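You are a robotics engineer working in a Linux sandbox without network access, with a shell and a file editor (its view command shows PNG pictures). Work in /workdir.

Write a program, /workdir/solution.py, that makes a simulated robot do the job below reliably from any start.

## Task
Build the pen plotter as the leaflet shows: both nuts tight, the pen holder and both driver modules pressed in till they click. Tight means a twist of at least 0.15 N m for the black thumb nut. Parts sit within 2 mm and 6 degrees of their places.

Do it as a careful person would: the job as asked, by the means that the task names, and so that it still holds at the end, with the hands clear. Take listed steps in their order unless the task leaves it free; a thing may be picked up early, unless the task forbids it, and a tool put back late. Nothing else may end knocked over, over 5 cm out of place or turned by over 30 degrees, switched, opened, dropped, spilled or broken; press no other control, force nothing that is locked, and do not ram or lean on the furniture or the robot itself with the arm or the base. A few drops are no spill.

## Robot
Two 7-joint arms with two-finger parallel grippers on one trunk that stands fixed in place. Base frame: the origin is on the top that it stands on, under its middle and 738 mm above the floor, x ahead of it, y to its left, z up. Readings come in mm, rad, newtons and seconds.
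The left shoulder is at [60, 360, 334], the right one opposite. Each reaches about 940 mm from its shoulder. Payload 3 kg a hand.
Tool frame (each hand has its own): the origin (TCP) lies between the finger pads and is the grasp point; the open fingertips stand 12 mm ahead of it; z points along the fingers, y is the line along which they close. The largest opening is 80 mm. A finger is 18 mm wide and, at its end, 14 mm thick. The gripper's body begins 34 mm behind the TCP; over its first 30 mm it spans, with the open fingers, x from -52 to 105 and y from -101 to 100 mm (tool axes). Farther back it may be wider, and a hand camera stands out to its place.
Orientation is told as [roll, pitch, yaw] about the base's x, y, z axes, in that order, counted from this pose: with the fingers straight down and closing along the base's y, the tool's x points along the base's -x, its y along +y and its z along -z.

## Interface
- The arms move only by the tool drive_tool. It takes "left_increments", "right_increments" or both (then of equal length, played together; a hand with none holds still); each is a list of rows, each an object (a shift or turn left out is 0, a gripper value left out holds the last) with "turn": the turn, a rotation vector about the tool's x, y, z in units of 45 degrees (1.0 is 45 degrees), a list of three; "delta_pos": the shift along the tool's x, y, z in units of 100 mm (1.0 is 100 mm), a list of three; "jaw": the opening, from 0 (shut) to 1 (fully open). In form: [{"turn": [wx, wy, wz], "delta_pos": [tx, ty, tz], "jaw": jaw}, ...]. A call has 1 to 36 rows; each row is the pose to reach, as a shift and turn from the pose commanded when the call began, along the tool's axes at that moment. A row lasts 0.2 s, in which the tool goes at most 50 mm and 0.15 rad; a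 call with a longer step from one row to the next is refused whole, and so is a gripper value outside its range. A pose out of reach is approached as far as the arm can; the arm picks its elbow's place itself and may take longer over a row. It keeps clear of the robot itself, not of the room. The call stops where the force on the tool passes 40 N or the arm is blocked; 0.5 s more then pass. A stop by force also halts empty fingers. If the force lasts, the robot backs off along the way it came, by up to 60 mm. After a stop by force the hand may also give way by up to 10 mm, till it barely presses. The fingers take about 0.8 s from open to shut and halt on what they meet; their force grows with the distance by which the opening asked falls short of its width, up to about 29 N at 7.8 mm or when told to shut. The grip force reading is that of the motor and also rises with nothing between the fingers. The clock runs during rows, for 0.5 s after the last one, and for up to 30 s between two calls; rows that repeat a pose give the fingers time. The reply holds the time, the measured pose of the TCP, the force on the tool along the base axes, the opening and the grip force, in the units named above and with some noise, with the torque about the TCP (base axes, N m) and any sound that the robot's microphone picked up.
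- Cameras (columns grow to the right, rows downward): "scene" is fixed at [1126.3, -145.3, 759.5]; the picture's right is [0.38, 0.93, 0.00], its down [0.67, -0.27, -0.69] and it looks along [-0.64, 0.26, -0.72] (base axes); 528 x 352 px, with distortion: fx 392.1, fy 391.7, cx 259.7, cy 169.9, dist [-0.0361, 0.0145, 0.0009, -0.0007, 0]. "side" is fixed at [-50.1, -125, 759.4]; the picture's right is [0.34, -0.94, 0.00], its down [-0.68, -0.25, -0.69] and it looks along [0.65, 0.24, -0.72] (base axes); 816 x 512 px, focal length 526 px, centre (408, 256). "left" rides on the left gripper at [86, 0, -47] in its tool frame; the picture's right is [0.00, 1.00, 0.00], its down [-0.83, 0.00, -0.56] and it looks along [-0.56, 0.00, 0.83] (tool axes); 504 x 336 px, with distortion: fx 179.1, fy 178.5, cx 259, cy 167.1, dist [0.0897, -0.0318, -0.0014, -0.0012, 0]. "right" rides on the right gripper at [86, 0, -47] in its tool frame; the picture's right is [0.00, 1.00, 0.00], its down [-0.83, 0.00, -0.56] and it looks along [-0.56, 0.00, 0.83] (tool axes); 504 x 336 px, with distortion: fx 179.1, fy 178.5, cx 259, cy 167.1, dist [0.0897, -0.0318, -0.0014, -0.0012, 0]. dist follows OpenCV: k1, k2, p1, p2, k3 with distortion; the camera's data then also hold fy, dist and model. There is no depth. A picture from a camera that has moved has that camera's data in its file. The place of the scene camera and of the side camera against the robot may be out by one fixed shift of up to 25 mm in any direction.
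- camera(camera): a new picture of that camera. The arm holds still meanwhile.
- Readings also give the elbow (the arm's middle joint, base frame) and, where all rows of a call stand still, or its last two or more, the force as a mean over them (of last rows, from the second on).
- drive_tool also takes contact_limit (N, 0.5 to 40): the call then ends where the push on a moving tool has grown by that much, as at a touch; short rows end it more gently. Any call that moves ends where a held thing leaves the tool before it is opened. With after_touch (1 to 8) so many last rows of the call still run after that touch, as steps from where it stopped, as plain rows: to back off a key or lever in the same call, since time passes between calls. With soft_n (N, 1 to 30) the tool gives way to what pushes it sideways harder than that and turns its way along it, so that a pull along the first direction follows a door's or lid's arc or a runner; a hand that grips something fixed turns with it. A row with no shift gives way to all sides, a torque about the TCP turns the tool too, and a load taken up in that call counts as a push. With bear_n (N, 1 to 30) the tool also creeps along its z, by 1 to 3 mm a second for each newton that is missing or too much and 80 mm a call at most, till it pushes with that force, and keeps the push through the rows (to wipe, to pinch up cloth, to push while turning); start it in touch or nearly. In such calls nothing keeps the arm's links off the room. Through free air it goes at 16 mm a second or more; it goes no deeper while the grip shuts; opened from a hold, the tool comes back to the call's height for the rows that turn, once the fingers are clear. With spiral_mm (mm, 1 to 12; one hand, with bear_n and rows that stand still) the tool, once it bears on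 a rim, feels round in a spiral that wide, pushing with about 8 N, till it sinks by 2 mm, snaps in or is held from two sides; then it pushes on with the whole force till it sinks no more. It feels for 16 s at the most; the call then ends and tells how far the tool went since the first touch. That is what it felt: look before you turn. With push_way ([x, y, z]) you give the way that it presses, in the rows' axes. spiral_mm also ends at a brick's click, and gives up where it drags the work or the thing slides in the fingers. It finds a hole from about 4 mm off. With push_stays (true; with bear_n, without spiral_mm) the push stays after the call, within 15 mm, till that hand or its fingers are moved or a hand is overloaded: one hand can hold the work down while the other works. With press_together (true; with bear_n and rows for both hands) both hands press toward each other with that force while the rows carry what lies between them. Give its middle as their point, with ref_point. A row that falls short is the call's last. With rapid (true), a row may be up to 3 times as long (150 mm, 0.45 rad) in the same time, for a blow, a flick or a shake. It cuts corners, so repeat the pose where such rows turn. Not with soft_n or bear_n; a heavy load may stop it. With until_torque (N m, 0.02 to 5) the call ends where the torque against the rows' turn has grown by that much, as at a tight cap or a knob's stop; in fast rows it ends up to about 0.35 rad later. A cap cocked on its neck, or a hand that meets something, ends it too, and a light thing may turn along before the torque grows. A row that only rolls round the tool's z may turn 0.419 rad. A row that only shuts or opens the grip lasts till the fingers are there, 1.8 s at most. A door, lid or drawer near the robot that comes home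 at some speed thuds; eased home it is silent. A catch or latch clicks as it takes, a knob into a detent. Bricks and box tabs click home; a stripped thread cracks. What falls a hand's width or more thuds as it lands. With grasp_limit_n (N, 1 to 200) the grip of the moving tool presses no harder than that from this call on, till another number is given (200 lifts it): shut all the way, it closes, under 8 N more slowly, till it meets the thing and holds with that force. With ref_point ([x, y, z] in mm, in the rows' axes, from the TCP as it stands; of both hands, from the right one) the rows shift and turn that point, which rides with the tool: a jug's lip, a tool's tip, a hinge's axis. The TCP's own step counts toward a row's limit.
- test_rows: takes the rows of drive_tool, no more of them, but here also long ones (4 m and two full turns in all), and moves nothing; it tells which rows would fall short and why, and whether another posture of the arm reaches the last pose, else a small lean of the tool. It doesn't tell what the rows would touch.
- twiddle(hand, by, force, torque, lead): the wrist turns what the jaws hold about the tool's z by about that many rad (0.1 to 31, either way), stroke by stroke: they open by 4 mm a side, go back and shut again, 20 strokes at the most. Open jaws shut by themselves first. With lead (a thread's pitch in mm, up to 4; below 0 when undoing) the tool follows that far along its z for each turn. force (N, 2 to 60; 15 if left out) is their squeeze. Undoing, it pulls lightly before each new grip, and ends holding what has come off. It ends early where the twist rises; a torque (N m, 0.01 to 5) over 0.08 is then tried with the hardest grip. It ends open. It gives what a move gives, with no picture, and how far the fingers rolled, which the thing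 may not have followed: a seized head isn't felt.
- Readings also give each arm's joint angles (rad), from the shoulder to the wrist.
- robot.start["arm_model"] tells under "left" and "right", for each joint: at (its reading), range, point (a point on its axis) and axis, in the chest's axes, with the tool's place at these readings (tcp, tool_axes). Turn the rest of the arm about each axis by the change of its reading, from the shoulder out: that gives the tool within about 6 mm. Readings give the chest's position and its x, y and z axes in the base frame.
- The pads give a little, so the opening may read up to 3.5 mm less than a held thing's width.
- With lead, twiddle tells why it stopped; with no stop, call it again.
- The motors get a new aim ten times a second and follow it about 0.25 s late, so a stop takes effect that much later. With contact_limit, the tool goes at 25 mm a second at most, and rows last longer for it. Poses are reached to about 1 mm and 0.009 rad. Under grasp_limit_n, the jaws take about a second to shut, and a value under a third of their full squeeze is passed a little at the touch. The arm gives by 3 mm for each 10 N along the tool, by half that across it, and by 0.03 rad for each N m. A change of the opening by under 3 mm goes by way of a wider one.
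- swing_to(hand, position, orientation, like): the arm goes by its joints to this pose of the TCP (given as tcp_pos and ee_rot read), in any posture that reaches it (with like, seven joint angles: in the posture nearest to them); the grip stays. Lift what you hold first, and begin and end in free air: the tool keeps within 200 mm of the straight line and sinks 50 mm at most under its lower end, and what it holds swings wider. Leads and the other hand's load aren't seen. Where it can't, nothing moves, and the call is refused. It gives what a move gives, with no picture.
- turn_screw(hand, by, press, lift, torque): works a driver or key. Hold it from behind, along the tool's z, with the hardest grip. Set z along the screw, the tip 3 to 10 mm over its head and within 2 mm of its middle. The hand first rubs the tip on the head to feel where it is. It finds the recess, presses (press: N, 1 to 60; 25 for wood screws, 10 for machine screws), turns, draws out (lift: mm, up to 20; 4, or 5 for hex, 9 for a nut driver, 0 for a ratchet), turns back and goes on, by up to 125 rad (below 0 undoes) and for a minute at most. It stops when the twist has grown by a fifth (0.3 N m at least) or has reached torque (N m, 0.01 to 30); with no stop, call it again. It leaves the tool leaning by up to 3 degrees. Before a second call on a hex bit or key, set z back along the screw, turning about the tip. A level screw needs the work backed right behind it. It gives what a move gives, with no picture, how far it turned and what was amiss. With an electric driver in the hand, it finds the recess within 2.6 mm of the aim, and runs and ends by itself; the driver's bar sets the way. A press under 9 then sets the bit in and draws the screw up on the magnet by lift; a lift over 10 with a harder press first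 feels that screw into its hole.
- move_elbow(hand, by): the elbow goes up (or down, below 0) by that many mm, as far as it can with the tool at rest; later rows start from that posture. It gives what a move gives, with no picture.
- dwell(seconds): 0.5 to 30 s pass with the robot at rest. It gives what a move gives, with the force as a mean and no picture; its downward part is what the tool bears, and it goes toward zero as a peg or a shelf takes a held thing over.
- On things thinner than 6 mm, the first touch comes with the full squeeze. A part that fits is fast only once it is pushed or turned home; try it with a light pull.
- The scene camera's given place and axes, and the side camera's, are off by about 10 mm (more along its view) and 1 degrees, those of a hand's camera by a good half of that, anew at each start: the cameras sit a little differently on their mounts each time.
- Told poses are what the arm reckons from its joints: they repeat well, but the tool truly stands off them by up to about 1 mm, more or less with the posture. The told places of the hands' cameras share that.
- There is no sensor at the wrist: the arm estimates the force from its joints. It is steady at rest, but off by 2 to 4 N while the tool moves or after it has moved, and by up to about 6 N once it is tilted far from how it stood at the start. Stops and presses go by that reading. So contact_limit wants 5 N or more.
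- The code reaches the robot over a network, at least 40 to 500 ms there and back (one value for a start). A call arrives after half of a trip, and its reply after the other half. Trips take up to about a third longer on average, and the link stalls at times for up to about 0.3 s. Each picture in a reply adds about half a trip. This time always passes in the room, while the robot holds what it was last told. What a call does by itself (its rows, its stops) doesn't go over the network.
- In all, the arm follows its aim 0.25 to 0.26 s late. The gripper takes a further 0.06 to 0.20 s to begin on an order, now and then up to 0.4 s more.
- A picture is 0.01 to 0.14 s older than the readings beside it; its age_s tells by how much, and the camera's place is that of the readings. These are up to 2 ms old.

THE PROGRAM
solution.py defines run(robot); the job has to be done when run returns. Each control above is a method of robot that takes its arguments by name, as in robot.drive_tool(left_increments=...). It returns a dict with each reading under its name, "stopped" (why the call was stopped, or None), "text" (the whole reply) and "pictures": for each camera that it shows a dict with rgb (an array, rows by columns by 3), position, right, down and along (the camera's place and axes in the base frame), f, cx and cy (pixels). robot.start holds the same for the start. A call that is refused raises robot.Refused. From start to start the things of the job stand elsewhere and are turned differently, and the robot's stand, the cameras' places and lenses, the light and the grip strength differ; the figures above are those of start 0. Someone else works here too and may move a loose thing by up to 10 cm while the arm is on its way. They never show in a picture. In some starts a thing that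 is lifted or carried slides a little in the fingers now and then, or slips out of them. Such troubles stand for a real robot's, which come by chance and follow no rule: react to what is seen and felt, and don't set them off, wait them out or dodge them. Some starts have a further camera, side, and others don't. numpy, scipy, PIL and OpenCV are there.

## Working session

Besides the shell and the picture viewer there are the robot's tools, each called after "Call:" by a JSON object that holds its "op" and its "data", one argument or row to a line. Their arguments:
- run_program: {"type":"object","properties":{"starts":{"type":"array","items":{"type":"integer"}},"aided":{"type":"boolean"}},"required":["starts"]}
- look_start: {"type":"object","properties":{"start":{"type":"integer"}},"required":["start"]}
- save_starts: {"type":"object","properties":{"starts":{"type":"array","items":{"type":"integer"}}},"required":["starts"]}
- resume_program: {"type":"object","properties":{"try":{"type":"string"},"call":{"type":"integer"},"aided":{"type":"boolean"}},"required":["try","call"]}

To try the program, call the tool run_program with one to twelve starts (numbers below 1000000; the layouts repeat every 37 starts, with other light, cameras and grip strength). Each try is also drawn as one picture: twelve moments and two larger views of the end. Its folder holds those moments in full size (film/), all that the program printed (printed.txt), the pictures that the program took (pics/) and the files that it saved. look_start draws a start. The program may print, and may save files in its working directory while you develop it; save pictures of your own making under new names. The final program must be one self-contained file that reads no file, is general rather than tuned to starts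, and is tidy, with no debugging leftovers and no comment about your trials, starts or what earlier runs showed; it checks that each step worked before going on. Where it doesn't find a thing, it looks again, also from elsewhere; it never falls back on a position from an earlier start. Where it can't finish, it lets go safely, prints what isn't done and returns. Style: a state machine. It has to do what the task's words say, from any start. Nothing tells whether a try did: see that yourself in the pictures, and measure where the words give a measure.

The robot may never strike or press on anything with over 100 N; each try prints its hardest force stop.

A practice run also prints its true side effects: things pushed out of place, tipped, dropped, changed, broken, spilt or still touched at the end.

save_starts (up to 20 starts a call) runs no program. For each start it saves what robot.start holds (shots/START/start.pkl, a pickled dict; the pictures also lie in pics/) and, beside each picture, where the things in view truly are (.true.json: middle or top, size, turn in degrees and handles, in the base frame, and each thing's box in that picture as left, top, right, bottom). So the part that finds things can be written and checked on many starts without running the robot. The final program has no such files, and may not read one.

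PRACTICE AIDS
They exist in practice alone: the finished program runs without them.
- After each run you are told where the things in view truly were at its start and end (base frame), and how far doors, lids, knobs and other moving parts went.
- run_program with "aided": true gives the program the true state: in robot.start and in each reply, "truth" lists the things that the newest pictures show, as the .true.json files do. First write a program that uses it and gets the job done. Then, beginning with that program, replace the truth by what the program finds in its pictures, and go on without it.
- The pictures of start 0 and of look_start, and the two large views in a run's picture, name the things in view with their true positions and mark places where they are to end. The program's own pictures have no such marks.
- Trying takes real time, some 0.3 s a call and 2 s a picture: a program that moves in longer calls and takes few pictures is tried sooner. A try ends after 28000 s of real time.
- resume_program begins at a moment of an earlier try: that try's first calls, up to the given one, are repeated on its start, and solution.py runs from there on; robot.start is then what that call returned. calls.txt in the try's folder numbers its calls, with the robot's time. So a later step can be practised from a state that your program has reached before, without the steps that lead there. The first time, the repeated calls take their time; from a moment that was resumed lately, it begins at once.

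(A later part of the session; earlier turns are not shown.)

```bash
cd /workdir; cat src/d_fit.py src/e_arm.py
```

```text
# ----------------------------------------------------------------------------
# Measuring: shapes are fitted to the edges in the pictures
# ----------------------------------------------------------------------------

PIXEL_SPREAD = 1.0
LEAST_EDGE = 5.0


class Unknown:
    """A pose that is being estimated, with its prior; a spread of 0 holds that axis fixed."""

    def __init__(self, prior, deviations, start=None):
        self.prior = prior.copy()
        self.T = (prior if start is None else start).copy()
        self.deviations = np.maximum(deviations, 1e-6)
        self.error = self.deviations


def chained(links):
    """The product of a chain of poses and unknowns, and the frame of each unknown in it."""
    T, frames = np.eye(4), []
    for link in links:
        T = T @ (link.T if isinstance(link, Unknown) else link)
        if isinstance(link, Unknown):
            frames.append((link, T))
    return T, frames


class View:
    """A picture, its lens, and the chain of poses that leads to its camera."""

    def __init__(self, picture):
        self.rgb = picture['rgb'].astype(np.float32)
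        self.height, self.width = self.rgb.shape[:2]
        self.focal = np.array([picture['f'], picture.get('fy', picture['f'])])
        self.centre = np.array([picture['cx'], picture['cy']])
        self.distortion = np.array(picture.get('dist', np.zeros(5)), float)
        axes = np.column_stack([picture['right'], picture['down'], picture['along']])
        self.told = frame(Rotation.from_matrix(axes).as_matrix(), picture['position'])
        self.links = [self.told]
        self.hand = self.slack = None
        self.blockers = []
        self.tones = self.likeness = self.free = None

    @property
    def camera(self):
        return chained(self.links)[0]

    def pixels(self, points):
        """Pixel of each point (camera frame), and whether it lies in the picture."""
        depth = np.maximum(points[..., 2], 1e-3)
        x, y = points[..., 0] / depth, points[..., 1] / depth
        k1, k2, p1, p2, k3 = self.distortion
        r2 = np.minimum(x * x + y * y, 3.0)
        radial = 1 + r2 * (k1 + r2 * (k2 + r2 * k3))
        bent = np.stack([x * radial + 2 * p1 * x * y + p2 * (r2 + 2 * x * x),
                         y * radial + p1 * (r2 + 2 * y * y) + 2 * p2 * x * y], -1)
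        uv = bent * self.focal + self.centre
        inside = (r2 < 3.0) & (uv > 4).all(-1) & (uv < (self.width - 5, self.height - 5)).all(-1)
        return uv, inside

    def rays(self, step):
        """The ray (camera frame) through the middle of each square of `step` pixels, row by row."""
        lens = np.array([[self.focal[0], 0, self.centre[0]], [0, self.focal[1], self.centre[1]], [0, 0, 1]])
        pixels = np.dstack(np.meshgrid(np.arange(0, self.width, step), np.arange(0, self.height, step)))
        rays = cv2.undistortPoints(pixels.reshape(-1, 1, 2) + (step - 1) / 2, lens, self.distortion)[:, 0]
        return np.c_[rays, np.ones(len(rays))]

    def project(self, points):
        return self.pixels(apply(inv(self.camera), points))

    def sample(self, image, uv, method=cv2.INTER_LINEAR):
        uv = np.clip(uv, -1e3, 1e4).astype(np.float32)
        return cv2.remap(image, uv[..., 0], uv[..., 1], method, borderMode=cv2.BORDER_REPLICATE)


class Sight:
    """One shape, placed by a chain of poses, in one view; `others` (shape, chain) may hide it."""

    def __init__(self, view, shape, links, others=()):
        self.view, self.shape, self.links, self.others = view, shape, links, list(others)

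    def to_camera(self):
        return inv(self.view.camera) @ chained(self.links)[0]

    def hidden(self, eye, points):
        """Which points of this shape lie behind other shapes."""
        hidden, T = np.zeros(len(points), bool), chained(self.links)[0]
        for shape, links in self.others + self.view.blockers:
            N = inv(chained(links)[0]) @ T
            hidden |= shape.hides(apply(N, eye), apply(N, points), 0.4)
        return hidden

    def choose_edges(self):
        """Keeps the edge points that the view shows clear of each other, and the outline if few are left."""
        M = self.to_camera()
        eye = inv(M)[:3, 3]
        points, tangents = self.shape.edges(eye)
        uv, inside = self.view.pixels(apply(M, points))
        way = self.view.pixels(apply(M, points + 0.2 * tangents))[0] - uv
        keep = np.flatnonzero(inside & (norm(way, axis=1) > 0.04))
        keep = keep[~self.shape.hides(eye, points[keep], -0.15)]
        keep = keep[~self.hidden(eye, points[keep])]
        uv, way = uv[keep], way[keep] / norm(way[keep], axis=1)[:, None]
        normals = np.c_[-way[:, 1], way[:, 0]]
        clear = np.ones(len(keep), bool)
        if len(keep):
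            i, j = cKDTree(uv).query_pairs(3.0, output_type='ndarray').T
            gap = np.abs(((uv[j] - uv[i]) * normals[i]).sum(1))
            crowded = (gap > 0.6) & (gap < 2.2) & (np.abs((way[i] * way[j]).sum(1)) > 0.95)
            clear[np.r_[i[crowded], j[crowded]]] = False
            if clear.mean() < 0.4:
                clear |= self.on_outline(M, points[keep], normals)
        self.points, self.normals = points[keep[clear]], normals[clear]

    def on_outline(self, M, points, normals):
        """Which edge points have nothing of the shape on one of their sides, as seen from the camera."""
        seen = apply(M, points)
        aside = np.c_[0.5 * normals * seen[:, 2:] / self.view.focal, np.zeros(len(seen))]
        depths = [self.shape.depths(inv(M)[:3, 3], (seen + side * aside) @ M[:3, :3]).min(0) for side in (-1, 1)]
        return np.isinf(depths).any(0)

    def match(self, reach):
        """Finds for each edge point the picture's edge within `reach` pixels across it."""
        self.choose_edges()
        self.found, self.strength = np.zeros((0, 2)), np.zeros(0)
        if not len(self.points):
            return
        uv = self.view.pixels(apply(self.to_camera(), self.points))[0]
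        steps = np.arange(-reach - 1, reach + 1.01, 0.5)
        across = uv[:, None] + steps[:, None] * self.normals[:, None]
        along = self.normals[:, None, ::-1] * (1, -1)
        profile = sum(self.view.sample(self.view.rgb, across + k * along, cv2.INTER_CUBIC) for k in (-1, 0, 1)) / 3
        slope = norm(profile[:, 2:] - profile[:, :-2], axis=2)
        left, middle, right = slope[:, :-2], slope[:, 1:-1], slope[:, 2:]
        steps = steps[2:-2]
        merit = np.sqrt(middle) * ((middle >= left) & (middle > right)) * np.exp(-(steps / reach) ** 2)
        best = np.arange(len(uv)), merit.argmax(1)
        fine = 0.25 * (right - left)[best] / np.maximum((2 * middle - left - right)[best], 1e-3)
        self.found = uv + (steps[best[1]] + np.clip(fine, -0.25, 0.25))[:, None] * self.normals
        self.strength = np.where(merit[best] > 0, middle[best], 0)

    def misfit(self, points=None):
        uv = self.view.pixels(apply(self.to_camera(), self.points if points is None else points))[0]
        return ((uv - self.found) * self.normals).sum(1)

    def weights(self, misfit, scale):
        trust = np.clip((self.strength - LEAST_EDGE) / (3 * LEAST_EDGE), 0, 1)
        return trust / (1 + (misfit / scale) ** 2) ** 2 / PIXEL_SPREAD ** 2

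    def gradients(self):
        """The misfit, and its derivative by the twist of each unknown that takes part."""
        T, movers = chained(self.links)
        misfit = self.misfit()
        slope = np.stack([self.misfit(self.points + 0.01 * axis) - misfit for axis in np.eye(3)], 1) / 0.01
        derivatives = []
        for sign, frames in ((1, movers), (-1, chained(self.view.links)[1])):
            for unknown, F in frames:
                N = inv(F) @ T
                g = sign * slope @ N[:3, :3].T
                derivatives.append((unknown, np.hstack([g, np.cross(apply(N, self.points), g)])))
        return misfit, derivatives

    def agreeing(self):
        """The number of edge points that lie on an edge of the picture."""
        return int(((np.abs(self.misfit()) < 0.8) & (self.strength > LEAST_EDGE)).sum()) if len(self.points) else 0


def agreement(sights):
    """The share of edge points that agree; it tends to a half where there are few of them."""
    return (sum(s.agreeing() for s in sights) + 2) / (sum(len(s.points) for s in sights) + 4)


def fit(sights, unknowns, reaches=(5, 3, 2, 1.5)):
    """Robust least squares over the unknowns; gives the share of edge points that agree."""
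    slot = {id(u): slice(6 * k, 6 * k + 6) for k, u in enumerate(unknowns)}
    deviations = np.concatenate([u.deviations for u in unknowns])
    for reach in reaches:
        for sight in sights:
            sight.match(reach)
        for scale in (0.8 * reach, 0.5 * reach, 0.4 * reach):
            H = np.eye(len(deviations))
            b = np.concatenate([to_twist(inv(u.T) @ u.prior) for u in unknowns]) / deviations
            for sight in sights:
                if len(sight.points):
                    misfit, derivatives = sight.gradients()
                    J = np.zeros((len(misfit), len(deviations)))
                    for unknown, derivative in derivatives:
                        if id(unknown) in slot:
                            J[:, slot[id(unknown)]] += derivative * unknown.deviations
                    weighted = J.T * sight.weights(misfit, scale)
                    H += weighted @ J
                    b -= weighted @ misfit
            step = np.linalg.solve(H, b) * deviations
            for u in unknowns:
                u.T = u.T @ from_twist(step[slot[id(u)]])
    errors = np.sqrt(np.diag(inv(H))) * deviations
    for u in unknowns:
        u.error = errors[slot[id(u)]]
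    return agreement(sights)


# ----------------------------------------------------------------------------
# The arms
# ----------------------------------------------------------------------------

DOWN = frame(np.diag([-1.0, 1.0, -1.0]))
CAMERA = frame(np.column_stack([(0, 1, 0), (-0.82646, 0, -0.56299), (-0.56299, 0, 0.82646)]), (86, 0, -47))
WRIST = (0, 0, -207)
FULL_OPEN = 80.0
MOST_ROWS = 36
LIMIT_MARGIN = 0.08
ELBOW_OUT = 1.17
LEAST_BEND = 0.15
TOUCH = 6.0


class Trouble(Exception):
    """A step didn't go as planned; the state machine decides what to do about it."""


def hand_pose(x, y, z, yaw=0, pitch=0):
    """A tool pose, counted from fingers down; a positive pitch lifts the hand's camera."""
    return pose(x, y, z, yaw, pitch) @ DOWN


def camera_at(x, y, z, yaw, pitch):
    """The tool pose that puts the hand's camera at a place."""
    tool = hand_pose(x, y, z, yaw, pitch)
    return shifted(tool, -tool[:3, :3] @ CAMERA[:3, 3])


def heading_of(tool):
    return np.degrees(np.arctan2(-tool[0, 1], tool[1, 1]))


class Arm:
    def __init__(self, robot, side):
        self.robot, self.side = robot, side
        model = robot.start['arm_model'][side]
        chest = frame(np.array(robot.start['chest axes']).T, robot.start['chest position'])
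        self.model_joints = np.array(model['at'])
        self.limits = np.array(model['range'])
        self.model_points = apply(chest, model['point'])
        self.model_axes = np.array([chest[:3, :3] @ axis / norm(axis) for axis in np.array(model['axis'])])
        self.model_tool = chest @ frame(Rotation.from_matrix(np.array(model['tool_axes']).T).as_matrix(), model['tcp'])
        self.shoulder = self.model_points[0]
        self.sense = np.sign(self.model_axes[0, 2])
        self.mount = Unknown(np.eye(4), spread((6, 6, 9), 0.7))
        self.calibrated = False
        self.load = self.load_gap = None
        self.heard = ''
        self.read(robot.start)

    def read(self, reply, aim=None):
        """Takes in a reply; rows count from the pose last commanded, which `self.aim` keeps track of."""
        def reading(name):
            return np.array(reply[f'{self.side}_{name}'], float)
        self.tool = frame(Rotation.from_euler('xyz', reading('ee_rot')).as_matrix(), reading('tcp_pos')) @ DOWN
        self.joints, self.force = reading('joint angles'), reading('ft_force')
        self.torque, self.gap = reading('wrist_torque'), float(reading('finger_gap'))
        self.aim = self.tool if aim is None or apart(aim, self.tool)[0] > 2 else between(aim, self.tool, 0.3)
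        self.heard += str(reply.get('heard') or '')
        if self.load and not self.holds():
            raise Trouble(f'the {self.load.kind.name} has left the fingers')
        return reply

    def holds(self):
        return self.load is not None and abs(self.gap - self.load_gap) < 2.5

    def kinematics(self, joints):
        """The tool's pose, and a point and the direction of each joint's axis."""
        turns = Rotation.from_rotvec(self.model_axes * (joints - self.model_joints)[:, None]).as_matrix()
        T, points, axes = np.eye(4), [], []
        for turn, point, axis in zip(turns, self.model_points, self.model_axes):
            points.append(apply(T, point))
            axes.append(T[:3, :3] @ axis)
            T = T @ frame(turn, point - turn @ point)
        return T @ self.model_tool, np.array(points), np.array(axes)

    def linearised(self, joints, tool):
        """What is missing to a pose, its derivative by the joints, and the joints' points and axes."""
        reached, points, axes = self.kinematics(joints)
        turn = Rotation.from_matrix(tool[:3, :3] @ reached[:3, :3].T).as_rotvec()
        J = np.vstack([np.cross(axes, reached[:3, 3] - points).T, 200 * axes.T])
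        return np.r_[tool[:3, 3] - reached[:3, 3], 200 * turn], J, points, axes

    def elbow_side(self, points):
        """How far the elbow stands out of the upright plane through shoulder and wrist, and that plane's normal."""
        normal = np.cross(Z, points[5] - self.shoulder)
        normal *= np.sign(self.shoulder[1]) / norm(normal)
        return (points[3] - self.shoulder) @ normal, normal

    def bearing(self, tool):
        wrist = apply(tool, WRIST) - self.shoulder
        return np.degrees(np.arctan2(wrist[1], wrist[0]))

    def heading(self, tool):
        """The hand's heading, in that turn of the wrist which lies within its range."""
        middle = self.bearing(tool) - self.sense * np.degrees(self.limits[6].mean())
        return middle + wrap(heading_of(tool) - middle)

    def posture(self, tool, seed=None):
        """Joint angles that reach a pose with the elbow as upright as may be, or None."""
        if norm(apply(tool, WRIST) - self.shoulder) > 810:
            return None
        low, high = self.limits[:, 0] + LIMIT_MARGIN, self.limits[:, 1] - LIMIT_MARGIN
        low[5] = LEAST_BEND
        if seed is None:
            bearing = self.bearing(tool)
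            seed = np.radians([self.sense * bearing, 23, 0, 115, 0, 43, self.sense * (bearing - self.heading(tool))])
        joints = np.clip(seed, low, high)
        for _ in range(40):
            error, J, points, axes = self.linearised(joints, tool)
            side, normal = self.elbow_side(points)
            elbow = np.cross(axes, points[3] - points) @ normal * (np.arange(7) < 3)
            error, J = np.r_[error, -0.02 * side], np.vstack([J, 0.02 * elbow])
            pull = J.T @ error
            J = J * ~(((joints <= low) & (pull < 0)) | ((joints >= high) & (pull > 0)))
            step = np.linalg.solve(J.T @ J + (4 + norm(error[:6])) * np.eye(7), J.T @ error)
            step *= min(1, 0.4 / (np.abs(step).max() + 1e-9))
            joints = np.clip(joints + step, low, high)
            if np.abs(step).max() < 2e-3:
                break
        distance, angle = apart(self.kinematics(joints)[0], tool)
        tucked_in = abs(side) < 30 and points[3, 1] / self.shoulder[1] < ELBOW_OUT
        return joints if distance < 1.5 and angle < 0.7 and tucked_in and 0.52 < joints[3] < 2.88 else None

    def lift_elbow(self):
        """Brings the elbow back to the upright posture that the plans count on, if it has drifted."""
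        if abs(self.elbow_side(self.kinematics(self.joints)[1])[0]) > 40:
            self.read(self.robot.move_elbow(hand=self.side, by=200))

    def steady(self, poses):
        """Through how many of the poses the arm can go, by least turns of its joints, before its elbow strays."""
        joints = self.joints
        for count, tool in enumerate(poses):
            for _ in range(3):
                error, J, points, _ = self.linearised(joints, tool)
                joints = joints + J.T @ np.linalg.solve(J @ J.T + np.eye(6), error)
            side = self.elbow_side(points)[0]
            if count >= 3 and (abs(side) > 85 or side > 40 and points[3, 1] / self.shoulder[1] > ELBOW_OUT):
                return count
        return len(poses)

    def line(self, start, goal, step):
        """Poses `step` mm apart from `start` to `goal`, turning the way round that the wrist allows."""
        headings = self.heading(start), self.heading(goal)
        tilts = [pose(yaw=-heading) @ frame(T[:3, :3]) for heading, T in zip(headings, (start, goal))]
        angle = abs(headings[1] - headings[0]) + apart(*tilts)[1]
        count = max(1, int(np.ceil(apart(start, goal)[0] / step)), int(np.ceil(angle / min(7, step / 3))))
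        return [pose(*(start[:3, 3] + share * (goal - start)[:3, 3]), np.interp(share, (0, 1), headings))
                @ between(*tilts, share) for share in np.arange(1, count + 1) / count]

    def increments(self, poses, opening=None):
        jaw = {} if opening is None else {'jaw': float(np.clip(opening / FULL_OPEN, 0, 1))}
        return {f'{self.side}_increments': [
            {'delta_pos': (twist[:3] / 100).tolist(), 'turn': (twist[3:] / (np.pi / 4)).tolist(), **jaw}
            for twist in (to_twist(inv(self.aim) @ T) for T in poses)]}

    def drive(self, poses, opening=None, **options):
        """Plays the poses as rows, in as many calls as it takes, and gives the reply of the last call."""
        while True:
            count = next((k for k, T in enumerate(poses[:MOST_ROWS]) if k and apart(self.aim, T)[1] > 160), MOST_ROWS)
            batch, poses = poses[:count], poses[count:]
            reply = self.robot.drive_tool(**self.increments(batch, opening), **options)
            self.read(reply, None if reply['stopped'] else batch[-1])
            if not poses or reply['stopped'] or apart(self.tool, batch[-1])[0] > 8:
                return reply

    def lines(self, corners, step):
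        return [T for start, goal in zip(corners, corners[1:]) for T in self.line(start, goal, step)]

    def move(self, *goals, step=30, opening=None):
        """Goes through the goals by straight lines, or raises Trouble."""
        poses = self.lines([self.aim, *goals], step)
        came = [self.aim] + poses
        reply = self.drive(poses + poses[-1:], opening)
        if reply['stopped']:
            reached = int(np.argmin([sum(apart(self.tool, T)) for T in came]))
            self.drive(self.line(self.aim, came[max(0, reached - 2)], 15))
            raise Trouble(f'the {self.side} arm met something: {reply["stopped"]}')
        if 2 < apart(self.tool, goals[-1])[0] < 15:
            self.drive(self.line(self.aim, goals[-1], step) + poses[-1:])
        distance, angle = apart(self.tool, goals[-1])
        if distance > 4 or angle > 2:
            raise Trouble(f'the {self.side} hand did not arrive')

    def feel(self, goal, step, limit=TOUCH):
        """Goes toward the goal until it touches something, and tells whether it did."""
        return bool(self.drive(self.line(self.aim, goal, step), contact_limit=limit)['stopped'])

    def push(self, force, seconds, **options):
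        """Bears straight down with a force."""
        rows = self.increments([self.aim] * int(5 * seconds))
        self.read(self.robot.drive_tool(**rows, bear_n=force, push_way=(-self.aim[2, :3]).tolist(), **options))

    def set_opening(self, opening):
        self.drive([self.aim], opening)
```

```bash
cd /workdir; cat src/g_bench.py; cat dev/ev.sh dev/lg.sh dev/ed.py
```

```text
# ----------------------------------------------------------------------------
# The bench: what lies where, kept up to date from the hands' pictures
# ----------------------------------------------------------------------------

LARGE = 100
SURE = 0.6
GONE = 0.3
SHADE = (0.01, 0.01, 0.6)
LEEWAYS = {'leaning': spread(3, 8), 'resting': spread((4, 4, 0.3), (0.5, 0.5, 10)), 'hinted': spread(2, (1, 1, 5))}
ODDS = {'leaning': 0, 'resting': 0.2, 'hinted': 0.3}
LANDMARKS = (BED, GANTRY, CONTROLLER, SLED, BASE)
SUPPLY = LANDMARKS + (HOLDER, MODULE, MODULE, RACK, PEN, NUT, NUT, SPACER, SPACER, MOTOR, MOTOR, LEAFLET)


class Thing:
    """A thing on the bench. A lost one has left its pose T and may have one of the hints; if upset, any way up."""

    def __init__(self, kind):
        self.kind, self.T, self.step, self.fastened = kind, None, None, False
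        self.lost, self.upset, self.hints, self.searches = True, False, [], 0

    @property
    def middle(self):
        return apply(self.T, self.kind.middle)


def level_unknown(kind, T, shift, turn, height=0.0):
    """A chain of poses for a thing that may be shifted and turned on a level surface, and its unknown."""
    round_one = kind.symmetry == ROUND and abs(T[2, 2]) > 0.9
    unknown = Unknown(pose(*T[:3, 3]), spread((shift, shift, height), (0, 0, 0 if round_one else turn)))
    return [unknown, frame(T[:3, :3])], unknown


def colour_share(sight):
    """How much of the shape the view shows, and how much of that has the right colour."""
    view, M = sight.view, sight.to_camera()
    eye = inv(M)[:3, 3]
    rays = sight.shape.probes - eye
    colours, depth = sight.shape.paint(eye, rays)
    points, colours = eye + rays[colours >= 0] * depth[colours >= 0, None], colours[colours >= 0]
    uv, shown = view.pixels(apply(M, points))
    shown &= ~sight.hidden(eye, points)
    tones = view.sample(view.tones, uv[None])[0]
    right = sum((colours == c) & (resemblance(tones, COLOURS[c], SHADE) > 0) for c in np.unique(colours))
    return shown.mean(), (right * shown).sum() / max(shown.sum(), 1)


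def merit(sights):
    """How well a fitted shape suits the pictures, from 0 to 1, and how much of it the best picture shows."""
    shown, right = np.array([colour_share(sight) for sight in sights] + [(1e-6, 0)]).T
    return agreement(sights) * min(1, 0.3 + (shown @ right) / shown.sum()), shown.max()


class Bench:
    def __init__(self, robot):
        self.robot = robot
        self.things = [Thing(kind) for kind in SUPPLY]
        self.base = self.of_kind(BASE)[0]
        self.hue = self.mat = None

    def of_kind(self, kind):
        return [thing for thing in self.things if thing.kind is kind]

    def known(self, *but):
        return [thing for thing in self.things if not thing.lost and thing not in but]

    def plotter(self):
        return [self.base] + [thing for thing in self.things if thing.step]

    def mounted(self, name):
        return self.base if name == 'base' else next((t for t in self.things if t.step and t.step.name == name), None)

    def seat(self, step):
        return self.mounted(step.parent).T @ step.seat if step.parent else step.seat

    def off_seat(self, step, T):
        """How far a part in the pose T is from a step's seat: sideways, upward, and in degrees."""
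        N, period = inv(self.seat(step)) @ T, step.kind.symmetry
        turn = abs((yaw_of(N) + period / 2) % period - period / 2) if period else 0
        return norm(N[:2, 3]), N[2, 3], max(lean_of(N), turn)

    def is_seated(self, step, T):
        aside, high, angle = self.off_seat(step, T)
        return aside < 2 and -5 < high < (1.3 if step.fastening else 2) and angle < 6

    def has_entered(self, step, T):
        aside, high, angle = self.off_seat(step, T)
        return aside < 3 and -5 < high < step.stroke - 1 and angle < 6

    def lose(self, thing, *hints):
        """Notes that a thing is not where it was, and so what is mounted on it is in doubt as well."""
        for rider in self.plotter()[1:]:
            if thing.step and rider.step and rider.step.parent == thing.step.name:
                self.lose(rider)
        thing.upset |= bool(hints or thing.step)
        thing.lost, thing.step, thing.searches, thing.hints = True, None, 0, list(hints or [thing.T])

    def cloud(self, *but):
        things = [thing for thing in self.things if thing.T is not None and thing not in but]
        return np.vstack([np.zeros((0, 3))] + [apply(thing.T, thing.kind.cloud) for thing in things])

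    def view(self, arm):
        return self.as_view(self.robot.camera(camera=arm.side)['pictures'][arm.side], arm)

    def as_view(self, picture, arm):
        view = View(picture)
        tool = view.told @ inv(CAMERA)
        view.slack = Unknown(np.eye(4), spread((0.3, 0.3, 0.6), 0.06))
        view.hand = [pose(*tool[:3, 3]), view.slack, frame(tool[:3, :3])]
        view.links = view.hand + [CAMERA, arm.mount]
        view.blockers = [(hand_shape(arm.gap), view.hand)]
        if self.hue is not None:
            take_tones(view, self.hue)
        return view

    def sights(self, views, thing, links):
        """The thing, placed by `links`, in those views that show some of it."""
        points = apply(chained(links)[0], thing.kind.shape.probes)
        sights = []
        for view in views:
            if view.project(points)[1].mean() > 0.1:
                eye = view.camera[:3, 3]
                way = (points.mean(0) - eye) / norm(points.mean(0) - eye)
                others = [(other.kind.shape, [other.T]) for other in self.known(thing) if other.kind is not LEAFLET and
                          norm(np.cross(other.middle - eye, way)) < 0.7 * (other.kind.size + thing.kind.size)]
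                sights.append(Sight(view, thing.kind.shape, links, others))
        return sights

    def try_at(self, views, thing, T, reaches, shift=6, turn=4, height=0.0):
        """Fits the thing near a pose. Gives the merit, how much of it is seen, and the fitted pose."""
        links, unknown = level_unknown(thing.kind, T, shift, turn, height)
        sights = self.sights(views, thing, links)
        fit(sights, [unknown], reaches)
        return (*merit(sights), chained(links)[0])

    def check(self, view, part):
        """Measures a part anew, and notes whether it or a loose neighbour is gone."""
        near = [thing for thing in self.known(*self.plotter()[1:]) if thing.kind is not LEAFLET
                and norm((thing.middle - part.middle)[:2]) < 200 + thing.kind.size / 2]
        self.adjust([view], near, (4, 2.5, 1.5), 2)
        self.notice([view], [thing for thing in near if thing is not part])
        quality, shown, T = self.try_at([view], part, part.T, (3, 1.5), 3, 3)
        for x, y in ((0, 0), (4, 0), (-4, 0), (0, 4), (0, -4)) if quality < SURE + 0.1 else ():
            other = self.try_at([view], part, shifted(part.T, (x, y, 0)), (6, 3, 1.5), 3, 6)
            if other[0] > max(SURE, quality + 0.1):
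                quality, shown, T = other
        log('  check', part.kind.name, '%.2f %.2f' % (quality, shown), T[:3, 3], '%.1f' % yaw_of(T))
        if quality > SURE - 0.1:
            part.T = T
        elif shown > 0.15:
            self.lose(part)

    def notice(self, views, things):
        """Notes which of the things the views show to be gone."""
        for thing in things:
            quality, shown, _ = self.try_at(views, thing, thing.T, (3, 1.5), 3, 3)
            if shown > 0.6 and quality < GONE and not thing.lost:
                log('  gone', thing.kind.name, '%.2f %.2f' % (quality, shown), thing.middle)
                self.lose(thing)

    def confirm(self, views, part):
        """Notes it if the views show that a mounted part does not sit in its place."""
        quality, shown, T = self.try_at(views, part, self.seat(part.step), (5, 3, 2, 1.5), 1, 3, 3)
        log('  seated', part.step.name, '%.2f %.2f' % (quality, shown), np.array(self.off_seat(part.step, T)))
        if shown > 0.3 and (quality < GONE or not part.fastened and not self.is_seated(part.step, T)):
            self.lose(part, self.seat(part.step), raised(self.seat(part.step), 4))

    def find(self, views, things, area=BENCH):
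        """Searches the views for these things, and sets the pose of each one that it is sure of."""
        layers = {cell: Layers(views, area, cell) for cell in (2.0, 4.0)}
        proposals = {}
        for thing in things:
            kind = thing.kind
            if kind not in proposals:
                limit = 40 if kind is LEAFLET else kind.symmetry / 2
                yaws = np.arange(-limit, limit + 1e-3, 15 if kind.size < 30 else 6)
                proposals[kind] = candidates(layers[4.0 if kind.size > LARGE else 2.0], kind.shape, kind.rest, yaws, 30)
            best = 0
            for score, T in [(score, T) for score, T in proposals[kind] if not self.taken(thing, T)][:8]:
                if score > max(0.15, best):
                    quality, shown, T = self.try_at(views, thing, T, (8, 5, 3, 2, 1.5))
                    log('     cand', kind.name, '%.2f %.2f %.2f' % (score, quality, shown), T[:3, 3], '%.0f' % yaw_of(T))
                    enough = shown > min(0.25, 40 / kind.size)
                    if quality > SURE and enough and score * quality > best and not self.taken(thing, T):
                        best, found = score * quality, T
            if best:
                self.put(thing, found)

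    def find_plotter(self, views, area):
        """Searches the views for the base together with what is mounted on it."""
        tried = [(SURE, self.base.T)]
        for _, T in candidates(Layers(views, area, 4.0), BASE.shape, BASE.rest, np.arange(-180, 180, 6), 6):
            self.put(self.base, T)
            tried.append((self.measure_plotter(views, (10, 7, 5, 3, 2, 1.5), 8), self.base.T))
        quality, T = max(tried, key=lambda t: t[0])
        self.put(self.base, T)
        self.base.lost = quality <= SURE

    def hunt(self, views, part, area, ruled_out=()):
        """The likeliest pose of a part that may lie any way up, and its merit."""
        hunt = Hunt(views, part.kind, self.known(part), self.mat, area, ruled_out)
        bred = hunt.breed()
        turned = [T @ flip for T in bred[:2] for flip in part.kind.flips]
        starts = [(T, 'leaning') for T in bred] + [(hunt.settled(T), 'resting') for T in bred + turned]
        starts += [(T, 'hinted') for T in part.hints if not hunt.is_ruled_out(apply(T, [part.kind.middle]))[0]]
        tried = []
        for T, how in starts:
            if T is not bred[0] and hunt.score(T, how == 'hinted') < 0.4 * hunt.score(bred[0]):
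                continue
            middle = pose(*apply(T, part.kind.middle))
            unknown = Unknown(middle, LEEWAYS[how])
            links = [unknown, inv(middle) @ T]
            sights = self.sights(views, part, links)
            fit(sights, [unknown], (6, 4, 2.5, 1.5))
            T = chained(links)[0]
            edges = sum(2 * sight.agreeing() - len(sight.points) for sight in sights)
            tried.append((hunt.score(T, how == 'hinted'), edges, merit(sights)[0], ODDS[how], T))
        scales = np.max([t[:2] for t in tried] + [(0.2, 40)], 0) * (1, 2)
        tried.sort(key=lambda t: (t[:2] / scales).sum() + t[2] + t[3], reverse=True)
        log('\n'.join('     hunt %s %.2f %d %.2f %.1f %s %s' % (part.kind.name, *t[:4], apply(t[4], part.kind.middle), t[4][2, :3]) for t in tried[:3]))
        _, _, quality, _, T = tried[0]
        return (T @ part.kind.flips[0] if part.kind is SPACER and T[2, 2] < 0 else T), quality

    def put(self, thing, T):
        """Sets a thing's pose; what is mounted on the base goes along with it."""
        for rider in self.plotter()[1:] if thing is self.base else ():
            rider.T = T @ inv(thing.T) @ rider.T
        thing.T, thing.lost = T, False

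    def taken(self, thing, T):
        """Whether another thing already fills the room that this one would take."""
        if thing.kind in (RACK, BASE, LEAFLET):
            return False
        middle = apply(T, thing.kind.middle)
        for other in self.known(thing):
            N = inv(other.T)
            depth = other.kind.shape.depths(apply(N, middle + 200 * Z), -N[None, :3, 2]).min()
            if other.kind is not LEAFLET and depth < 200 - 40 * (other.kind is RACK and thing.kind is PEN) + 1:
                return True
        return False

    def adjust(self, views, things, reaches, shift, *more):
        """Fits the things' poses, and further unknowns, to all views at once."""
        chains = [level_unknown(thing.kind, thing.T, shift, shift / 2) for thing in things]
        sights = [s for thing, (links, _) in zip(things, chains) for s in self.sights(views, thing, links)]
        quality = fit(sights, [*more] + [u for _, u in chains] + [view.slack for view in views], reaches)
        if more:
            for thing, (links, _) in zip(things, chains):
                self.put(thing, chained(links)[0])
        return quality

    def take_stock(self, views, arm):
        """Finds the mat, the camera's true place on the hand, and then all things."""
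        self.hue = mat_hue(views)
        for view in views:
            take_tones(view, self.hue)
        layers = Layers(views, BENCH, 4.0)
        for thing in self.things[:len(LANDMARKS)]:
            yaws = np.arange(-thing.kind.symmetry / 2, thing.kind.symmetry / 2, 6)
            for _, T in candidates(layers, thing.kind.shape, thing.kind.rest, yaws, 1):
                self.put(thing, T)
        self.adjust(views, self.known(), (12, 9, 7, 5, 3, 2, 1.5), 8, arm.mount)
        for thing in self.things:
            thing.T, thing.lost = None, True
        self.find(views, self.things)
        labels, _ = ndimage.label(ndimage.binary_opening(layers.map('mat', MAT_TOP) > 0.5, iterations=2))
        sizes = np.bincount(labels.ravel())
        cells = grid_of(BENCH, MAT_TOP, 4.0)[(labels > 0) & (sizes[labels] > 0.1 * sizes[1:].max(initial=0)), :2]
        if len(cells) < 100:
            raise Trouble('the mat is not to be seen')
        self.mat = ConvexHull(cells)
        return self.adjust(views, self.known(), (3, 2, 1.5), 2, arm.mount)

    def measure_plotter(self, views, reaches=(5, 3, 2, 1.5), shift=3):
        """Fits the base and all that is mounted on it to the views, and gives the share of edges that agree."""
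        whole = Unknown(pose(*self.base.T[:3, 3]), spread((shift, shift, 0), (0, 0, shift / 3)))
        things, chains, unknowns, sights = self.plotter(), [], [whole] + [view.slack for view in views], []
        for thing in things:
            own = Unknown(np.eye(4), spread((0.3, 0.3, 0), (0, 0, 0 if thing.kind.symmetry == ROUND else 0.25)))
            chains.append([whole, inv(whole.T) @ (self.seat(thing.step) if thing.step else thing.T), own])
            unknowns += [own] * (thing is not self.base)
            sights += self.sights(views, thing, chains[-1])
        quality = fit(sights, unknowns, reaches)
        slack = np.mean([view.slack.T[:3, 3] for view in views], 0) * (1, 1, 0)
        log('  plotter %.2f' % quality, to_twist(inv(whole.prior) @ whole.T)[[0, 1, 5]] * [1, 1, 57], 'slack', views[-1].slack.T[:3, 3])
        keep_picture(views[-1], sights)
        if quality > SURE:
            for thing, links in zip(things, chains):
                thing.T = shifted(chained(links)[0], -slack)
        return quality


#!/bin/bash
# ev.sh RUN : events of a run
f=$(ls -d /workdir/runs/$1* | head -1)/log.txt
awk '{ if ($1 ~ /^#[0-9]+/) n=$1; if ($0 ~ /^== (search|set_down|let_go|recover|inspect|give_up)|TROUBLE|^plan|hunted|gone|SLID|^stock|^calib|real time|Error|spiral|pushed/) print n, $0 }' $f | sed -e 's/  */ /g; s/\[ /[/g; s/ \]/]/g; s/ w \([0-9]*\) \[[^]]*\] turns [-0-9]* [-0-9]*/ w\1/; s/ lean 0 -> 0//; s/ r-\?0\b//g; s/plan \([0-9]*\) left/plan \1/; s/\.\([] ]\)/\1/g' | cut -c1-170
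#!/bin/bash
# lg.sh RUN [from-call] [to-call] : compact log
f=$(ls -d /workdir/runs/$1* | head -1)/log.txt
awk -v a=${2:-0} -v b=${3:-99999} '{ if ($1 ~ /^#[0-9]+/) n=substr($1,2)+0; if (n>=a && n<=b) print }' $f | grep -v "camera left\|camera right" | sed -e 's/ hardest press of base[^N]*N//; s/ stops so far: [0-9]*//; s/stopped in row \([0-9]*\) ([a-z]* hand): the force on the tool changed.*/TOUCH \1/; s/  */ /g; s/\[ /[/g; s/ \]/]/g; s/contact_limit/cl/; s/push_way=\[[^]]*\]//'
def sub(p,a,b):
    p='/workdir/src/'+p; s=open(p).read(); assert s.count(a)==1,(p,s.count(a),a); open(p,'w').write(s.replace(a,b))
```

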